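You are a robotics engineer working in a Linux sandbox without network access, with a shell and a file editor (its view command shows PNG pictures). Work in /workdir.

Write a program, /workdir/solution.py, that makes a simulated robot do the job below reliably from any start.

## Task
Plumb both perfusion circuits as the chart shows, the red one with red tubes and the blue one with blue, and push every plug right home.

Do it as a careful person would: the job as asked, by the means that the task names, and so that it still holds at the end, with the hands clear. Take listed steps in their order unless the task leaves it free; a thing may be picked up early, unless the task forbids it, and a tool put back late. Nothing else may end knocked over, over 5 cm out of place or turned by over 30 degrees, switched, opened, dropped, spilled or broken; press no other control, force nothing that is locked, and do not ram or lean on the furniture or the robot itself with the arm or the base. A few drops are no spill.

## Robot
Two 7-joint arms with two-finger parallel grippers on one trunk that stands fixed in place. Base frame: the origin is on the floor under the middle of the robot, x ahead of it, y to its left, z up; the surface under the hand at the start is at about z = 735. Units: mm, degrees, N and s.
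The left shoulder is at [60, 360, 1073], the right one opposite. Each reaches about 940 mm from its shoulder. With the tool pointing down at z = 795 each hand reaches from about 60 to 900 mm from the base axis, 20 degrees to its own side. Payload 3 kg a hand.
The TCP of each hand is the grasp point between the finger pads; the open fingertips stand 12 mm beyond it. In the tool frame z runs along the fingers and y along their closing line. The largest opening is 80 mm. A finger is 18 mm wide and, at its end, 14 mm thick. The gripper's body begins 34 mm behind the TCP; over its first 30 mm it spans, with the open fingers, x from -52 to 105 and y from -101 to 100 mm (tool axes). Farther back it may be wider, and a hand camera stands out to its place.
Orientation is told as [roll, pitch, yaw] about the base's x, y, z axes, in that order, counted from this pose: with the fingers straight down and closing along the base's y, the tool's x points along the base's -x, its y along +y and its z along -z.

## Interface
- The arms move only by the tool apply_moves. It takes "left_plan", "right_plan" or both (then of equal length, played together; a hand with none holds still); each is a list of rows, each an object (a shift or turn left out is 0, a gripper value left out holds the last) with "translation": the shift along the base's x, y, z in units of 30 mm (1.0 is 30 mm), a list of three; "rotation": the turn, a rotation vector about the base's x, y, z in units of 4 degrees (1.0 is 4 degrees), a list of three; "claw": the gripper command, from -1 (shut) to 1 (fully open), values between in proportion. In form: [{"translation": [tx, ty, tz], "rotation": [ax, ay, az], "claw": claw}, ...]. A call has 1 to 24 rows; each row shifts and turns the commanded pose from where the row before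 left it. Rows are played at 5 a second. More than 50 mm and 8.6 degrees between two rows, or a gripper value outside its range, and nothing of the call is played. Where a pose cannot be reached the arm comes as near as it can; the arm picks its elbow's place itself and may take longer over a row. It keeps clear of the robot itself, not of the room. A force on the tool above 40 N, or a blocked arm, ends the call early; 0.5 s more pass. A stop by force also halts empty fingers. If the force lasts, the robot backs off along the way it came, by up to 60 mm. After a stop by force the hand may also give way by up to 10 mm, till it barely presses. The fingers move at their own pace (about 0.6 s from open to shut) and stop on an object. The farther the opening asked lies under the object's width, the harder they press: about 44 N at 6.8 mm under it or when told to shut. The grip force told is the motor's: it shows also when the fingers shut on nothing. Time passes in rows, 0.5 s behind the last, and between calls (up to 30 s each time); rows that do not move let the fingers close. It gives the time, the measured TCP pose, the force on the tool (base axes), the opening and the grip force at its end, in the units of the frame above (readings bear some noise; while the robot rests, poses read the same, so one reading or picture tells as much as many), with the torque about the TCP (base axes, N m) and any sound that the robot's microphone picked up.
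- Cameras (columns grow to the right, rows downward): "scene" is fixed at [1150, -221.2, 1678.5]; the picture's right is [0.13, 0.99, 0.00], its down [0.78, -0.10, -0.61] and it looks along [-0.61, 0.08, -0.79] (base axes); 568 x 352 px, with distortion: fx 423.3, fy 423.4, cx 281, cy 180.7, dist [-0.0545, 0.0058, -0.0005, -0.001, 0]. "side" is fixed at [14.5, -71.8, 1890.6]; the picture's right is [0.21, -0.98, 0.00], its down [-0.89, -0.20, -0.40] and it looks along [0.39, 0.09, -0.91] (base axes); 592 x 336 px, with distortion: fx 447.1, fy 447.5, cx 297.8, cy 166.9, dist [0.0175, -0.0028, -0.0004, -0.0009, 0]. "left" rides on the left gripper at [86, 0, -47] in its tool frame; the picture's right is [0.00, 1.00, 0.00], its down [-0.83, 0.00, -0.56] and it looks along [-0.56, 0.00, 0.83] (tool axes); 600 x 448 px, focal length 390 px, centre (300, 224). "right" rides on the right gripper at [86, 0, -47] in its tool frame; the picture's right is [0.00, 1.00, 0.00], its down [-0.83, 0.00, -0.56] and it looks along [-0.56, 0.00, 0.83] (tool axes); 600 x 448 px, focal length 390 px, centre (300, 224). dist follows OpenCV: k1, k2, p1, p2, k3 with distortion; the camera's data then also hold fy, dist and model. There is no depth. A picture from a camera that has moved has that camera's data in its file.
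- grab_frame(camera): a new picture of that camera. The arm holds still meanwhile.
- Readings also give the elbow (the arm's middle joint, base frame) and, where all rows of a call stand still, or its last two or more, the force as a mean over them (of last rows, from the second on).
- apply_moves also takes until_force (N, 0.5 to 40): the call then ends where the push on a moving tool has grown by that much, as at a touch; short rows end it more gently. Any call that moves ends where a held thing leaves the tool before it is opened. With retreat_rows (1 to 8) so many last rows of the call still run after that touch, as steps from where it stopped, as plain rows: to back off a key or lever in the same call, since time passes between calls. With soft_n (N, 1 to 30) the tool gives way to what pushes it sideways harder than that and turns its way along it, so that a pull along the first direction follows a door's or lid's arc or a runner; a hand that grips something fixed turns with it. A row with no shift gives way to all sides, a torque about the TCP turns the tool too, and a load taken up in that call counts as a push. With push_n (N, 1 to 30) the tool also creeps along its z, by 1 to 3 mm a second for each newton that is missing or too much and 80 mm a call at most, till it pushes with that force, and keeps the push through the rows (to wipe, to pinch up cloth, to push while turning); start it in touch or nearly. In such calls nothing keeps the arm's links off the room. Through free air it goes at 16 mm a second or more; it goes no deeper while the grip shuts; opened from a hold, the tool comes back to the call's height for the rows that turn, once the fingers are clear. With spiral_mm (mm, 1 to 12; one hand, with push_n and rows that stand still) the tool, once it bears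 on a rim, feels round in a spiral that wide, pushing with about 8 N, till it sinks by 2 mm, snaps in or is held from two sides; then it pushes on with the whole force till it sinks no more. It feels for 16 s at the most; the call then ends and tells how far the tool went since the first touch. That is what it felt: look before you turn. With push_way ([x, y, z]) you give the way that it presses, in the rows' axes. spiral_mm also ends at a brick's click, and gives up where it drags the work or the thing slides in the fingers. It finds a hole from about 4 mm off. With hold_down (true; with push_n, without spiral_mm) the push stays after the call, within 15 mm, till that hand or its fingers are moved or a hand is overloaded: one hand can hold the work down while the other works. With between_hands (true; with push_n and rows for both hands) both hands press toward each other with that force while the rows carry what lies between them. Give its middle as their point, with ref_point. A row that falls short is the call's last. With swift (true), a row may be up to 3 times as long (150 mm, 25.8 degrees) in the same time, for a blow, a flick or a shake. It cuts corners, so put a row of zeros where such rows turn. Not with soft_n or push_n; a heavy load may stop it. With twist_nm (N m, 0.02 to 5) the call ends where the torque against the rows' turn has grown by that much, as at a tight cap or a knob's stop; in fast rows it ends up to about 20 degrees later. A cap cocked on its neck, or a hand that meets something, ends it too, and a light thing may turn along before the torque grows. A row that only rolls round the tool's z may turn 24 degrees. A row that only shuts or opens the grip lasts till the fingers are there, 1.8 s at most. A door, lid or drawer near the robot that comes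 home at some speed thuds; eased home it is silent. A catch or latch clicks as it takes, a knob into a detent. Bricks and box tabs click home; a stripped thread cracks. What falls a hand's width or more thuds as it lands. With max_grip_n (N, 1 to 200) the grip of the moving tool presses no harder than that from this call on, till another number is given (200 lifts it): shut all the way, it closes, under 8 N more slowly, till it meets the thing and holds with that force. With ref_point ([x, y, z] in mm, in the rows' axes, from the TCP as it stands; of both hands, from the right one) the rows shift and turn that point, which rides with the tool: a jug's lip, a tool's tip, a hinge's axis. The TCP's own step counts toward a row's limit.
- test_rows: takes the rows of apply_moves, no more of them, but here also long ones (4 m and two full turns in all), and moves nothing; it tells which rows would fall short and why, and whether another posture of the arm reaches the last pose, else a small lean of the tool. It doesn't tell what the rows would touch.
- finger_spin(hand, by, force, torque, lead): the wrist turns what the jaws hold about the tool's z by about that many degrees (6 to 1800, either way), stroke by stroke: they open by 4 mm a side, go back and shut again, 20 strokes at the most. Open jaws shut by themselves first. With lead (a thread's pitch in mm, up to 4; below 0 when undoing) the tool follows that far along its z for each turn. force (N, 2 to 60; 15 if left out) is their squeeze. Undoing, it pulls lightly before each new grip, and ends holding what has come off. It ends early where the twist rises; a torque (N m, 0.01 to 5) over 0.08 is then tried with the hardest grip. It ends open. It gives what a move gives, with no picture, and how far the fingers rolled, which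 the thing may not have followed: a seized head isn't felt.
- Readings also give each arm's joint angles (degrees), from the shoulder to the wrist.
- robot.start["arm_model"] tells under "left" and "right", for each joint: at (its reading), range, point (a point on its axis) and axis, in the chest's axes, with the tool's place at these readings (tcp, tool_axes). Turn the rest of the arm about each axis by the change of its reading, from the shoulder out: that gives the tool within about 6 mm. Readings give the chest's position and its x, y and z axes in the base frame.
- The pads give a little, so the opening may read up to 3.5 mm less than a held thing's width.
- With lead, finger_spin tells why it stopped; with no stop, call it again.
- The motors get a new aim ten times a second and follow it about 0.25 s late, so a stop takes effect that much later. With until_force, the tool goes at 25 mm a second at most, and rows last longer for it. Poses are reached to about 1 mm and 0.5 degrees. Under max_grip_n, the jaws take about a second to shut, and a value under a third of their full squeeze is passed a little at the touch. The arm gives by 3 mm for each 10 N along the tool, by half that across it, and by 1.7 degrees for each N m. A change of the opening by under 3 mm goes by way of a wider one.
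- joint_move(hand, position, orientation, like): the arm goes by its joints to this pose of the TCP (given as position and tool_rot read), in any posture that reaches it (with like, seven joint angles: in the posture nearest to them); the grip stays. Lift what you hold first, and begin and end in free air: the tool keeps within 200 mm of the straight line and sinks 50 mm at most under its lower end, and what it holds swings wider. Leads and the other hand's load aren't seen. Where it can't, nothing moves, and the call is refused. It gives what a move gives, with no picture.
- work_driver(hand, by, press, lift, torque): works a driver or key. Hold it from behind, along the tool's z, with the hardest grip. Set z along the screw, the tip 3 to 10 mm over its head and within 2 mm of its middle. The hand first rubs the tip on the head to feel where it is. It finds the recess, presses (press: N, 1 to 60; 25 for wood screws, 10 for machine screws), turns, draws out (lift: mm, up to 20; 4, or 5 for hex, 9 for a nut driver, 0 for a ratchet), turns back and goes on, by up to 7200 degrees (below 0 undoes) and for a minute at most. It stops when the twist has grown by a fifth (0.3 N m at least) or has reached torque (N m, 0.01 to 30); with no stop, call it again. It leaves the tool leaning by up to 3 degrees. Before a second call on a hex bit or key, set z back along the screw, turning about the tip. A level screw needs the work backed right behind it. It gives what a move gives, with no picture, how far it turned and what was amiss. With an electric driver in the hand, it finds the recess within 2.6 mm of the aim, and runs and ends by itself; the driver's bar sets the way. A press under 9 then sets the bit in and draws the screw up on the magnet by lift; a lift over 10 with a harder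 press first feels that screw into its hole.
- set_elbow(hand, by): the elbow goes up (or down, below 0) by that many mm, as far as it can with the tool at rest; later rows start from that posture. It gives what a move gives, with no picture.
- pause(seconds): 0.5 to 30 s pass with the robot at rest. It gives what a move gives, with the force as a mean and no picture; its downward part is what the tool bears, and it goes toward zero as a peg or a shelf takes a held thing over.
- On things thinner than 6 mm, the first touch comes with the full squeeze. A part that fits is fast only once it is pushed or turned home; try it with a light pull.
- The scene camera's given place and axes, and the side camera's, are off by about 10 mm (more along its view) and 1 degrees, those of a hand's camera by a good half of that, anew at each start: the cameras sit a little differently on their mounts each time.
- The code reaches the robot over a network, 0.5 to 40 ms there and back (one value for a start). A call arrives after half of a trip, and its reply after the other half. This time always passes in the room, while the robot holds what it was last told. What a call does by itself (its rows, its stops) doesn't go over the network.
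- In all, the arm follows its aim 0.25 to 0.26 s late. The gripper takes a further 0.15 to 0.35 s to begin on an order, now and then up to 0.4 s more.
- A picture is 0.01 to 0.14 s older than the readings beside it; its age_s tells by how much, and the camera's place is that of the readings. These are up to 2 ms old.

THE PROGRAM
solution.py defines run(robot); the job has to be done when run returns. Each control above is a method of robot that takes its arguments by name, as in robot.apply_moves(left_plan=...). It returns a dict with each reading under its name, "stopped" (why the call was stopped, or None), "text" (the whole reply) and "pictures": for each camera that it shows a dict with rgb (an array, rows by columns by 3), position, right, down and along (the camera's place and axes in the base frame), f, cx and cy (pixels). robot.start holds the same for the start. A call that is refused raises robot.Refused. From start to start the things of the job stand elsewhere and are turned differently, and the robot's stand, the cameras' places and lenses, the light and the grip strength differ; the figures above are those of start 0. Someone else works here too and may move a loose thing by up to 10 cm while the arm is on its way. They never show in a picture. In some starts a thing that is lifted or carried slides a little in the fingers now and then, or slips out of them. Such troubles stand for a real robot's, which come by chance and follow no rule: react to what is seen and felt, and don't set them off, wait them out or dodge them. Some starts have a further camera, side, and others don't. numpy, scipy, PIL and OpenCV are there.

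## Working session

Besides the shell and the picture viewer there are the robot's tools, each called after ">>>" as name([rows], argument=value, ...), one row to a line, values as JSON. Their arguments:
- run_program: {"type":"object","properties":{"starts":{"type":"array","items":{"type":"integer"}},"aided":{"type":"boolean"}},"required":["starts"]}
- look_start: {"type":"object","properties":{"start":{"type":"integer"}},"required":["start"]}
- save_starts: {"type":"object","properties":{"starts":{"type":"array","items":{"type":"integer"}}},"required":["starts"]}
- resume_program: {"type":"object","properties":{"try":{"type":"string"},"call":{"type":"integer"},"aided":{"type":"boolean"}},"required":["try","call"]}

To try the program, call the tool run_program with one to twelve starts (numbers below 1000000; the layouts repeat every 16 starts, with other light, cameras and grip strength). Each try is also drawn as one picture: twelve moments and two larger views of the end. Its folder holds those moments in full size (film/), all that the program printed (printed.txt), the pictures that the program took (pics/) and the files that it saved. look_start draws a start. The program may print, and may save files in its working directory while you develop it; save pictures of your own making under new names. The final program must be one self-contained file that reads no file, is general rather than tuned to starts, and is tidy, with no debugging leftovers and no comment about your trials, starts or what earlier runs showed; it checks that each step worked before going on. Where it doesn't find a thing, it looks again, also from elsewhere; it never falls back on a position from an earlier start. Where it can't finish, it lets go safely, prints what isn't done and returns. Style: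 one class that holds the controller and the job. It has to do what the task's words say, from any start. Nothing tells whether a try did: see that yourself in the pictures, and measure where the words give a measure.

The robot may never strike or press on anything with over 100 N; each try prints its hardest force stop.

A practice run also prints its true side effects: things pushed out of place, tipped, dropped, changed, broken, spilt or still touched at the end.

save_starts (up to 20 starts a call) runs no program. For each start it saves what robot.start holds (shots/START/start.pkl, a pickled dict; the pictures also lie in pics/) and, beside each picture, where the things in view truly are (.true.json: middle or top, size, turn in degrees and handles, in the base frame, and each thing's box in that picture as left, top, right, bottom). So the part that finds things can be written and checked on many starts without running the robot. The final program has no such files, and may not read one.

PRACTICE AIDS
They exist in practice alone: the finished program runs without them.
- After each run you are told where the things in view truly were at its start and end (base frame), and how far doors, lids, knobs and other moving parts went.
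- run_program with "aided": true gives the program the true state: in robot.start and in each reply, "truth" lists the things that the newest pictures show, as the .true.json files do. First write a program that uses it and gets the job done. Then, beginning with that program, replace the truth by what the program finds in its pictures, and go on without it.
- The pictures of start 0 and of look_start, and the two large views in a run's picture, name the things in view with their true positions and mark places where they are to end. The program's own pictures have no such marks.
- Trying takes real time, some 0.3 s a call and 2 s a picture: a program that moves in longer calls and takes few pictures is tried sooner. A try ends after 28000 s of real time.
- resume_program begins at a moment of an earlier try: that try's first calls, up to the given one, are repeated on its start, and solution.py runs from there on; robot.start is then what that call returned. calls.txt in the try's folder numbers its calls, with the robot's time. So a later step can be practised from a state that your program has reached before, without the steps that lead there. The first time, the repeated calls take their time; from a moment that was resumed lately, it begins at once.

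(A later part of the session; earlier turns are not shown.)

View /workdir/runs/013_start42/film.png

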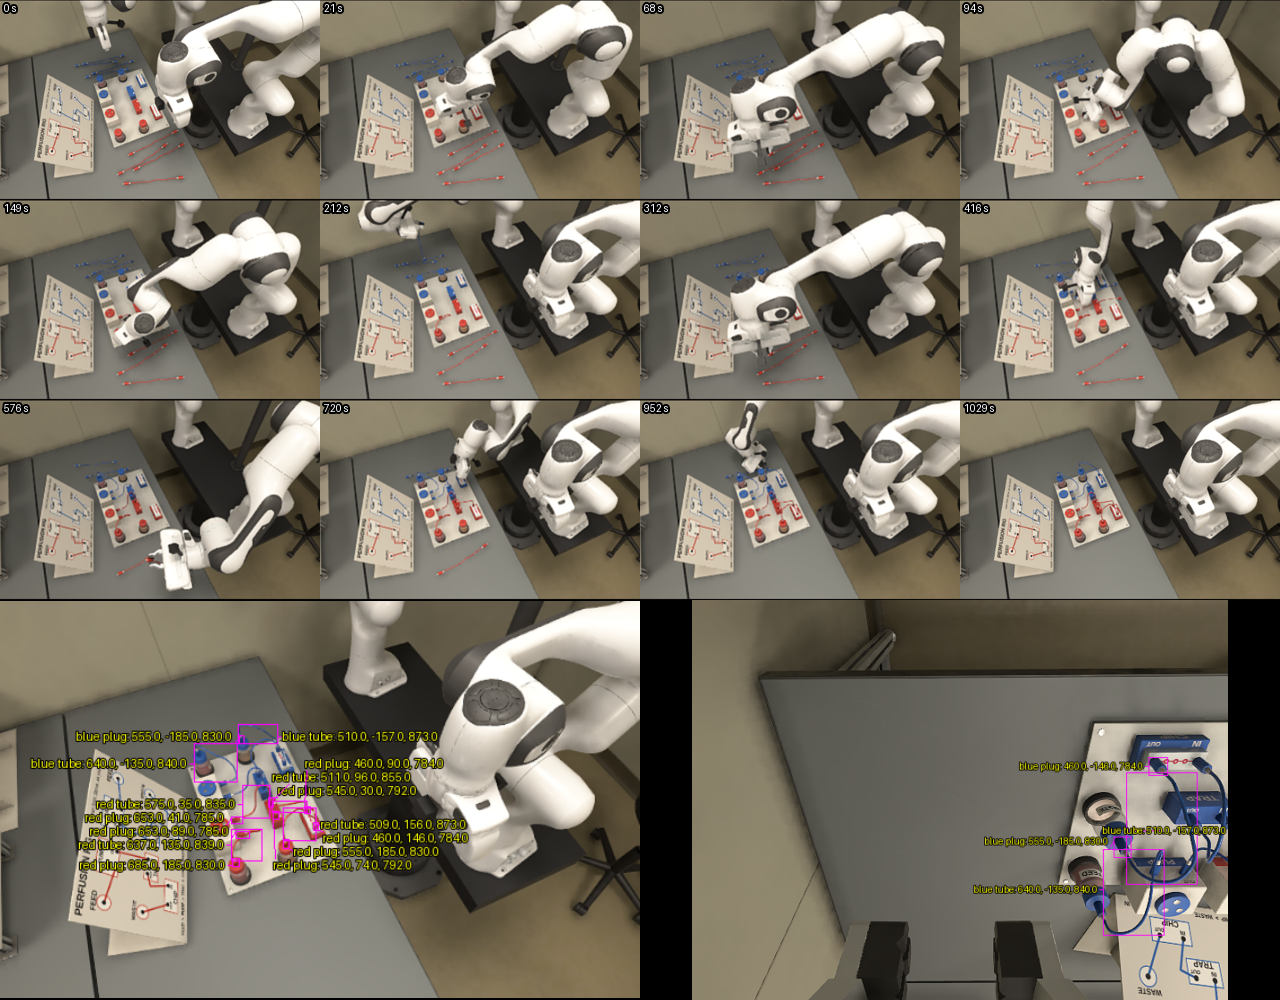

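```bash
cd /workdir; cut -c1-260 runs/013_start42/dev.txt
```

```text
[25 t39] cal True 8 [576.6   0.2 734.9] 1.0029251827212549
[25 t39] === seat left PUMP IN None cpu 9
[32 t53]   plugs 3 [-110  492    6]0.82 [-186  259    6]0.81 [-186  339    6]0.80 [-104  305    6]0.80 [106 288   6]0.79 [183 356   6]0.78 [106 366   6]0.77 [170 407   7]0.76
[32 t53]   plan 226 1.2s (array([-185.6,  339.3,    6.3]), 'slant', 45, 'skew', 0, 'cost 0.2', 'pitch', 45, 'stance', 15, 'tail', 0, 'lee 18', array([ -7.,  11.,   8., 143.,   2.,  46.,   7.]))
[40 t77]   picked [-185.4  339.4    6.4] fit 0.83 0.96 w 11.8 F [0.2, -0.2, 0.4] [11.6 -0.  25.2] 45.1 true(along,side) -0.1 -0.3
[48 t98]     apply_moves ['the left tool went since the first touch: [5.4, 0.2, 0.0]', 'heard: snap', 'stopped in row 3 (left hand): it sank and bears again, or is held from two sides; the commanded pose is now the measured one']
[48 t98]   insert depth 7.3 side 0.4 lat 0.8 w 11.9 [  29.   38.   -1.  112. -102.   29.  -64.]
[50 t103] === seat left FEED PUMP IN cpu 24
[56 t116]   plugs 3 [-185   39    2]0.84 [-186  261    6]0.66
[56 t116]   tube PUMP IN [-184.9   39.1    2.2] [-0.86, -0.3, -0.42] 1.00
[56 t116]   plan 38 0.5s (array([-184.9,   39.1,    2.2]), 'slant', 45, 'skew', 0, 'cost 1.4', 'pitch', 0, 'stance', 100, 'tail', None, 'lee 30', array([ 37.,  -0.,  -0., 140.,  13.,  43.,  39.]))
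[64 t144]   picked [-184.9   39.1    2.4] fit 0.88 0.97 w 12.6 F [0.3, 0.2, 0.1] [13.1  0.  24.9] 45.0 true(along,side) 0.2 0.6
[69 t160]     apply_moves ['the left tool went since the first touch: [-1.5, -2.4, -7.6]', 'heard: snap', 'stopped in row 3 (left hand): it sank and bears again, or is held from two sides; the commanded pose is now the measured one']
[69 t160]   insert depth 7.6 side -1.7 lat -0.4 w 12.6 [ -13.   41.   21.  101.   41.   52. -125.]
[71 t164] === seat right PUMP IN None cpu 41
[78 t174]   plugs 3 [-37 345   6]0.77 [-99 384   6]0.76 [-140  308    6]0.75 [-89 250   6]0.75 [244 425   6]0.72 [152 310   7]0.71 [199 298   7]0.63 [191 417   6]0.54
[78 t174]   plan 147 10.8s (array([-140.4,  308.4,    5.8]), 'slant', 62, 'skew', 0, 'cost 3.2', 'pitch', 45, 'stance', 15, 'tail', 0, 'lee 17', array([  1.,   1.,   5., 143.,   2.,  46.,   8.]))
[86 t206]   picked [-140.1  308.7    5.8] fit 0.75 0.94 w 11.8 F [-0.8, -0.5, -0.4] [18.1  0.  19.7] 62.1 true(along,side) -48.2 -2.4
[93 t227]     apply_moves ['the right tool went since the first touch: [6.8, -0.9, -1.2]', 'heard: snap', 'stopped in row 3 (right hand): it sank and bears again, or is held from two sides; the commanded pose is now the measured one']
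[93 t227]   insert depth 6.1 side -2.1 lat 0.0 w 11.8 [  30.   38.   -4.  111.  -62.   25. -100.]
[95 t232] === seat right FEED PUMP IN cpu 62
[101 t245]   plugs 3 [-184   97    1]0.86 [-136  121   43]0.42
[101 t245]   tube PUMP IN [-183.7   97.4    1.3] [-0.77, -0.06, -0.64] 0.97
[101 t245]   tube PUMP IN [-135.7  120.8   43. ] [0.04, -0.92, 0.39] 0.89
[101 t245]   plan 49 0.3s (array([-183.7,   97.4,    1.3]), 'slant', 45, 'skew', 0, 'cost 0.2', 'pitch', 0, 'stance', 100, 'tail', None, 'lee 25', array([ 36.,  -6.,  -0., 146.,   2.,  42.,  31.]))
[109 t270]   picked [-183.8   97.3    1.5] fit 0.87 0.88 w 12.5 F [0.1, -0.2, -0.2] [12.8  0.  22.6] 45.0 true(along,side) -62.5 -58.5
[114 t286]     apply_moves ['the right tool went since the first touch: [-2.6, 1.0, -7.7]', 'heard: snap', 'stopped in row 3 (right hand): it sank and bears again, or is held from two sides; the commanded pose is now the measured one']
[114 t286]   insert depth 6.4 side -1.2 lat 1.9 w 12.5 [ -15.   43.   24.  100.   37.   53. -123.]
[116 t290] === seat left PUMP OUT None cpu 77
[123 t300]   plugs 3 [-110  492    7]0.84 [-185  260    6]0.81 [-104  305    6]0.81 [105 287   6]0.79 [170 407   6]0.76 [183 356   7]0.59
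[123 t300]   plan 156 1.1s (array([-185.5,  259.5,    6.5]), 'slant', 45, 'skew', 0, 'cost 0.2', 'pitch', 45, 'stance', 0, 'tail', 0, 'lee 19', array([ 10.,  -3.,   1., 139.,   7.,  64.,  13.]))
[131 t322]   picked [-185.4  259.5    6.4] fit 0.83 0.94 w 11.9 F [-1.0, -0.2, -0.5] [11.9 -0.  26.9] 44.9 true(along,side) 0.3 0.7
[139 t345]     apply_moves ['the left tool went since the first touch: [7.6, 0.6, -0.9]', 'heard: snap', 'stopped in row 3 (left hand): it sank and bears again, or is held from two sides; the commanded pose is now the measured one']
[139 t345]   insert depth 7.2 side -1.3 lat 1.3 w 11.9 [  26.   40.    2.  108. -111.   21.  -48.]
[141 t350] === seat right PUMP OUT None cpu 89
[148 t360]   plugs 3 [-99 384   6]0.77 [-37 345   6]0.76 [-89 250   6]0.76 [244 425   7]0.73 [191 417   8]0.55 [199 298   8]0.50
[148 t360]   plan 101 25.1s (array([-99.3, 383.9,   6.1]), 'slant', 62, 'skew', 0, 'cost 3.2', 'pitch', 25, 'stance', 0, 'tail', 0, 'lee 18', array([ -5.,  15.,   1., 135.,   1.,  41.,   2.]))
[156 t400]   picked [-99.3 383.9   6.1] fit 0.80 0.98 w 11.9 F [0.2, 0.1, -0.3] [17.1 -0.  20.5] 62.0 true(along,side) 5.3 0.2
[162 t417]     apply_moves ["stopped in row 3 (right hand): the force on the tool changed by as much as was asked; the commanded pose now lies on the row's line, as far along as the tool got"]
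[162 t417]     short [-0.9 -0.4  0.4] [ 30.  39.  -5. 111. -62.  10. -93.] [0.2, 0.2, -0.7]
[163 t421]     apply_moves ['the right tool went since the first touch: [6.1, -0.1, 0.5]', 'heard: snap', 'stopped in row 3 (right hand): it sank and bears again, or is held from two sides; the commanded pose is now the measured one']
[163 t421]   insert depth 6.0 side -0.6 lat 0.2 w 11.9 [ 27.  40.  -1. 110. -58.  13. -99.]
[165 t426] === seat left TRAP IN PUMP OUT cpu 124
[171 t442]     posture differs [  31.8   -2.9    9.3  142.2  -27.9   31.7 -105.7] [  44.    -2.9   -3.   142.1  -28.9   32.  -105.2]
[172 t442]   plugs 3 [-190   37    2]0.87
[172 t442]   tube PUMP OUT [-189.8   36.8    1.5] [-0.87, -0.01, -0.5] 1.00
[172 t442]   plan 45 0.3s (array([-189.8,   36.8,    1.5]), 'slant', 45, 'skew', 0, 'cost 0.2', 'pitch', 0, 'stance', 0, 'tail', None, 'lee 14', array([ 50.,   2., -10., 136.,   6.,  47.,  37.]))
[180 t465]   picked [-189.8   36.7    1.4] fit 0.89 0.98 w 12.2 F [-0.1, 0.3, -0.5] [15.1  0.  23. ] 45.0 true(along,side) 0.5 0.5
[185 t476]     apply_moves ['the left tool went since the first touch: [0.0, 0.2, -5.5]', 'heard: snap', 'stopped in row 3 (left hand): it sank and bears again, or is held from two sides; the commanded pose is now the measured one']
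[185 t476]   insert depth 7.7 side 0.2 lat -0.4 w 12.2 [ 96.  56. -55. 135.  -9. -19.  75.]
[187 t481] === seat right TRAP IN PUMP OUT cpu 137
[193 t497]     posture differs [  32.4   -2.9    8.7  142.1  -28.    31.8 -106. ] [  44.5   -2.9   -3.5  142.1  -29.    31.8 -105.6]
[194 t497]   plugs 3 [-186   69    1]0.82
[194 t497]   tube PUMP OUT [-185.9   68.9    1.5] [-0.84, -0.21, -0.51] 1.00
[194 t497]   plan 42 0.3s (array([-185.9,   68.9,    1.5]), 'slant', 45, 'skew', 0, 'cost 0.2', 'pitch', 0, 'stance', 0, 'tail', None, 'lee 14', array([ 52.,   0., -14., 138.,   3.,  47.,  23.]))
[196 t513]     posture differs [ 28.8   0.1  10.1 137.9   3.1  47.3  22.8] [ 52.4   0.1 -13.6 137.9   3.3  47.3  22.6]
[200 t518]     apply_moves ["stopped in row 5 (right hand): the force on the tool changed by as much as was asked; the commanded pose now lies on the row's line, as far along as the tool got"]
[200 t518]     short [0.3 0.8 2.8] [ 29.  27.   9. 134.   3.  32.  21.] [-1.1, -0.3, -0.1]
[202 t519]   picked [-185.8   68.8    1.4] fit 0.86 0.98 w 11.9 F [-0.7, -0.7, -0.9] [13.3 -0.  26.7] 45.1 true(along,side) -43.9 -29.7
[207 t530]     apply_moves ['the right tool went since the first touch: [-0.3, -0.3, -6.0]', 'heard: snap', 'stopped in row 3 (right hand): it sank and bears again, or is held from two sides; the commanded pose is now the measured one']
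[207 t530]   insert depth 6.5 side -0.2 lat 0.0 w 11.9 [ 99.  61. -63. 134. -30. -21.  98.]
[209 t535] === seat left TRAP OUT None cpu 149
[216 t546]   plugs 3 [-109  492    6]0.83 [-104  305    6]0.80 [170 407   7]0.77 [183 356   7]0.60
[216 t546]   plan 115 2.7s (array([170.4, 407. ,   6.6]), 'slant', 45, 'skew', 0, 'cost 0.2', 'pitch', 45, 'stance', -12, 'tail', 60, 'lee 9', array([ 25.,  35., -30., 117.,  65.,  23., 108.]))
[224 t570]   picked [170.3 406.5   6.5] fit 0.82 0.96 w 12.0 F [-0.2, 0.2, 0.2] [11.3  0.  23.9] 45.0 true(along,side) -0.4 1.7
[233 t595]     apply_moves ['the left tool went since the first touch: [-0.1, -0.1, -5.8]', 'heard: snap', 'stopped in row 3 (left hand): it sank and bears again, or is held from two sides; the commanded pose is now the measured one']
[233 t595]   insert depth 8.0 side -1.7 lat -0.3 w 12.0 [-87. -55. 138. 130.  65. -13.  15.]
[235 t599] === seat left CHIP IN TRAP OUT cpu 161
[241 t613]   plugs 3 [-104  306    7]0.86 [-75 256   1]0.84
[241 t613]   tube TRAP OUT [-75.1 255.9   1.2] [-0.27, 0.62, -0.73] 0.97
[241 t613]   plan 50 0.3s (array([-75.1, 255.9,   1.2]), 'slant', 45, 'skew', 0, 'cost 0.2', 'pitch', 0, 'stance', -15, 'tail', None, 'lee 11', array([-70., -37.,  84., 140.,  48.,  55., -86.]))
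[249 t630]   picked [-75.1 255.7   1.8] fit 0.84 0.98 w 11.8 F [0.4, -0.3, -0.6] [15.3 -0.  22.5] 44.9 true(along,side) 0.2 -0.7
[254 t641]     apply_moves ['the left tool went since the first touch: [-0.4, -0.1, -5.8]', 'heard: snap', 'stopped in row 3 (left hand): it sank and bears again, or is held from two sides; the commanded pose is now the measured one']
[254 t641]   insert depth 7.6 side 0.2 lat -0.2 w 12.0 [-75. -58. 133. 123. 144. -12. -54.]
[256 t646] === seat right TRAP OUT None cpu 169
[264 t659]   plugs 3 [-89 250   6]0.77 [-37 345   6]0.76 [244 425   6]0.73 [199 299   8]0.50
[264 t659]   plan 41 15.7s (array([-36.9, 344.6,   5.9]), 'slant', 55, 'skew', 0, 'cost 1.8', 'pitch', 0, 'stance', -12, 'tail', 60, 'lee 12', array([ -1.,  24.,   0., 120.,   5.,  49.,  12.]))
[272 t691]   picked [-37.  344.7   6. ] fit 0.77 0.98 w 11.7 F [-0.6, -0.3, -0.5] [15.2  0.  24.2] 55.2 true(along,side) 77.1 1.3
[281 t716]     apply_moves ['the right tool went since the first touch: [-0.8, 0.1, -5.5]', 'heard: snap', 'stopped in row 3 (right hand): it sank and bears again, or is held from two sides; the commanded pose is now the measured one']
[281 t716]   insert depth 6.9 side -0.6 lat -0.1 w 11.7 [-76. -68. 131. 133.  53. -16.  39.]
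[283 t720] === seat right CHIP IN TRAP OUT cpu 191
[289 t734]   plugs 3 [-88 250   6]0.72 [-63 248   5]0.68
[289 t734]   tube TRAP OUT [-88.  250.5   6.4] [-0.98, 0.21, 0.0] 0.89
[289 t734]   tube TRAP OUT [-62.7 247.9   5.1] [-0.15, -0.49, -0.86] 1.00
[289 t734]   plan 51 0.5s (array([-62.7, 247.9,   5.1]), 'slant', 50, 'skew', 0, 'cost 0.8', 'pitch', 0, 'stance', -15, 'tail', None, 'lee 14', array([ -79.,  -67.,   83.,  139.,   77.,   79., -111.]))
[297 t751]   picked [-63.  248.    4.9] fit 0.77 0.90 w 12.1 F [0.2, -0.1, 0.3] [16. -0. 23.] 50.1 true(along,side) 18.8 8.6
[302 t763]     apply_moves ['the right tool went since the first touch: [0.0, 0.3, -6.0]', 'heard: snap', 'stopped in row 3 (right hand): it sank and bears again, or is held from two sides; the commanded pose is now the measured one']
[302 t763]   insert depth 7.5 side 0.3 lat 0.3 w 12.0 [-70. -65. 131. 123. 143. -12. -48.]
[304 t767] === seat left CHIP OUT None cpu 199
[312 t780]   plugs 3 [-104  305    6]0.79 [183 356   7]0.62
[312 t780]   plan 47 40.8s (array([183.2, 356.3,   7.3]), 'slant', 55, 'skew', 0, 'cost 1.8', 'pitch', 25, 'stance', -10, 'tail', 95, 'lee 10', array([ -67.,   70.,   80.,  113.,  -87.,   63., -130.]))
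[321 t821]   picked [182.9 355.9   6.2] fit 0.80 0.91 w 11.9 F [0.2, -0.3, 0.6] [16.4 -0.  23.4] 55.0 true(along,side) 0.5 0.8
[324 t831] !!! setback the arm refused a move
[325 t832]     apply_moves ['heard: thud, thud']
[326 t835] === seat left CHIP OUT None cpu 246
[332 t844]   plugs 3 [-145  491    7]0.86 [ 12 244   6]0.80
[332 t844]   plan 64 0.4s (array([-144.9,  491.2,    7. ]), 'slant', 45, 'skew', 0, 'cost 0.2', 'pitch', 45, 'stance', -10, 'tail', 95, 'lee 21', array([ -6.,  10.,  -0., 146., -32.,  38., -37.]))
[340 t857]   picked [-144.6  490.9    6.4] fit 0.87 0.94 w 11.6 F [-0.7, 0.8, -0.3] [11.6  0.  25.3] 45.0 true(along,side) 0.3 0.5
[348 t880]     apply_moves ['the left tool went since the first touch: [-0.4, -0.2, -6.3]', 'heard: snap', 'stopped in row 3 (left hand): it sank and bears again, or is held from two sides; the commanded pose is now the measured one']
[348 t880]   insert depth 8.5 side -0.2 lat -0.2 w 11.6 [-48. -85. 122. 143. 124.  21. -13.]
[350 t885] === seat left WASTE CHIP OUT cpu 252
[356 t898]   plugs 3 [-37 329   1]0.88
[356 t898]   tube CHIP OUT [-37.1 328.5   1.4] [0.1, 0.79, -0.61] 1.00
[356 t898]   plan 57 0.3s (array([-37.1, 328.5,   1.4]), 'slant', 45, 'skew', 0, 'cost 0.2', 'pitch', 0, 'stance', 85, 'tail', None, 'lee 32', array([  9.,   7.,  -2., 142.,  -5.,  32., -86.]))
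[364 t912]   picked [-37.3 328.4   1.8] fit 0.90 0.93 w 12.4 F [0.1, 0.1, -0.5] [13.6 -0.  22.4] 45.1 true(along,side) -0.6 -0.4
[368 t922]     apply_moves ['the left tool went since the first touch: [0.0, 0.4, -5.8]', 'heard: snap', 'stopped in row 3 (left hand): it sank and bears again, or is held from two sides; the commanded pose is now the measured one']
[368 t922]   insert depth 8.5 side -0.4 lat -0.3 w 12.4 [ -13.   22.   23.  133.   71.   38. -140.]
[370 t927] === seat right CHIP OUT None cpu 257
[377 t937]   plugs 3 [-88 250   6]0.78 [200 299   9]0.50
[377 t937]   plan 3 0.5s (array([-88.5, 250.1,   6. ]), 'slant', 45, 'skew', -30, 'cost 15.2', 'pitch', 45, 'stance', -10, 'tail', 95, 'lee 15', array([ 11.,  10.,  -7., 130.,  19.,  55.,  35.]))
[385 t954]   picked [-83.5 241.7   6.2] fit 0.77 0.95 w 12.0 F [0.8, -0.3, 0.3] [11.8  0.  23.9] 45.1 true(along,side) 5.5 0.7
[394 t978]     apply_moves ['the right tool went since the first touch: [-0.6, 0.1, -5.8]', 'heard: snap', 'stopped in row 3 (right hand): it sank and bears again, or is held from two sides; the commanded pose is now the measured one']
[394 t978]   insert depth 2.0 side -0.1 lat 0.2 w 11.9 [-49. -84. 122. 143. 124.  20. -14.]
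[396 t982] === seat right WASTE CHIP OUT cpu 264
[402 t996]   plugs 3 [-24 323   1]0.87
[402 t996]   tube CHIP OUT [-23.7 323.    1. ] [0.16, -0.77, -0.62] 1.00
[402 t996]   plan 57 0.3s (array([-23.7, 323. ,   1. ]), 'slant', 45, 'skew', 0, 'cost 0.2', 'pitch', 0, 'stance', 85, 'tail', None, 'lee 35', array([ 10.,   7.,  -3., 139.,  -4.,  34., -91.]))
[410 t1011]   picked [-24.  323.2   1.2] fit 0.88 0.91 w 12.2 F [0.0, 0.3, 1.0] [14.5 -0.  22.7] 45.1 true(along,side) -0.1 0.8
[414 t1022]     apply_moves ['the right tool went since the first touch: [-0.2, -0.1, -6.2]', 'heard: snap', 'stopped in row 3 (right hand): it sank and bears again, or is held from two sides; the commanded pose is now the measured one']
[414 t1022]   insert depth 8.9 side -0.5 lat 1.4 w 12.2 [ -12.   22.   22.  133.   70.   38. -139.]
[417 t1029] END 16 cpu 271
```

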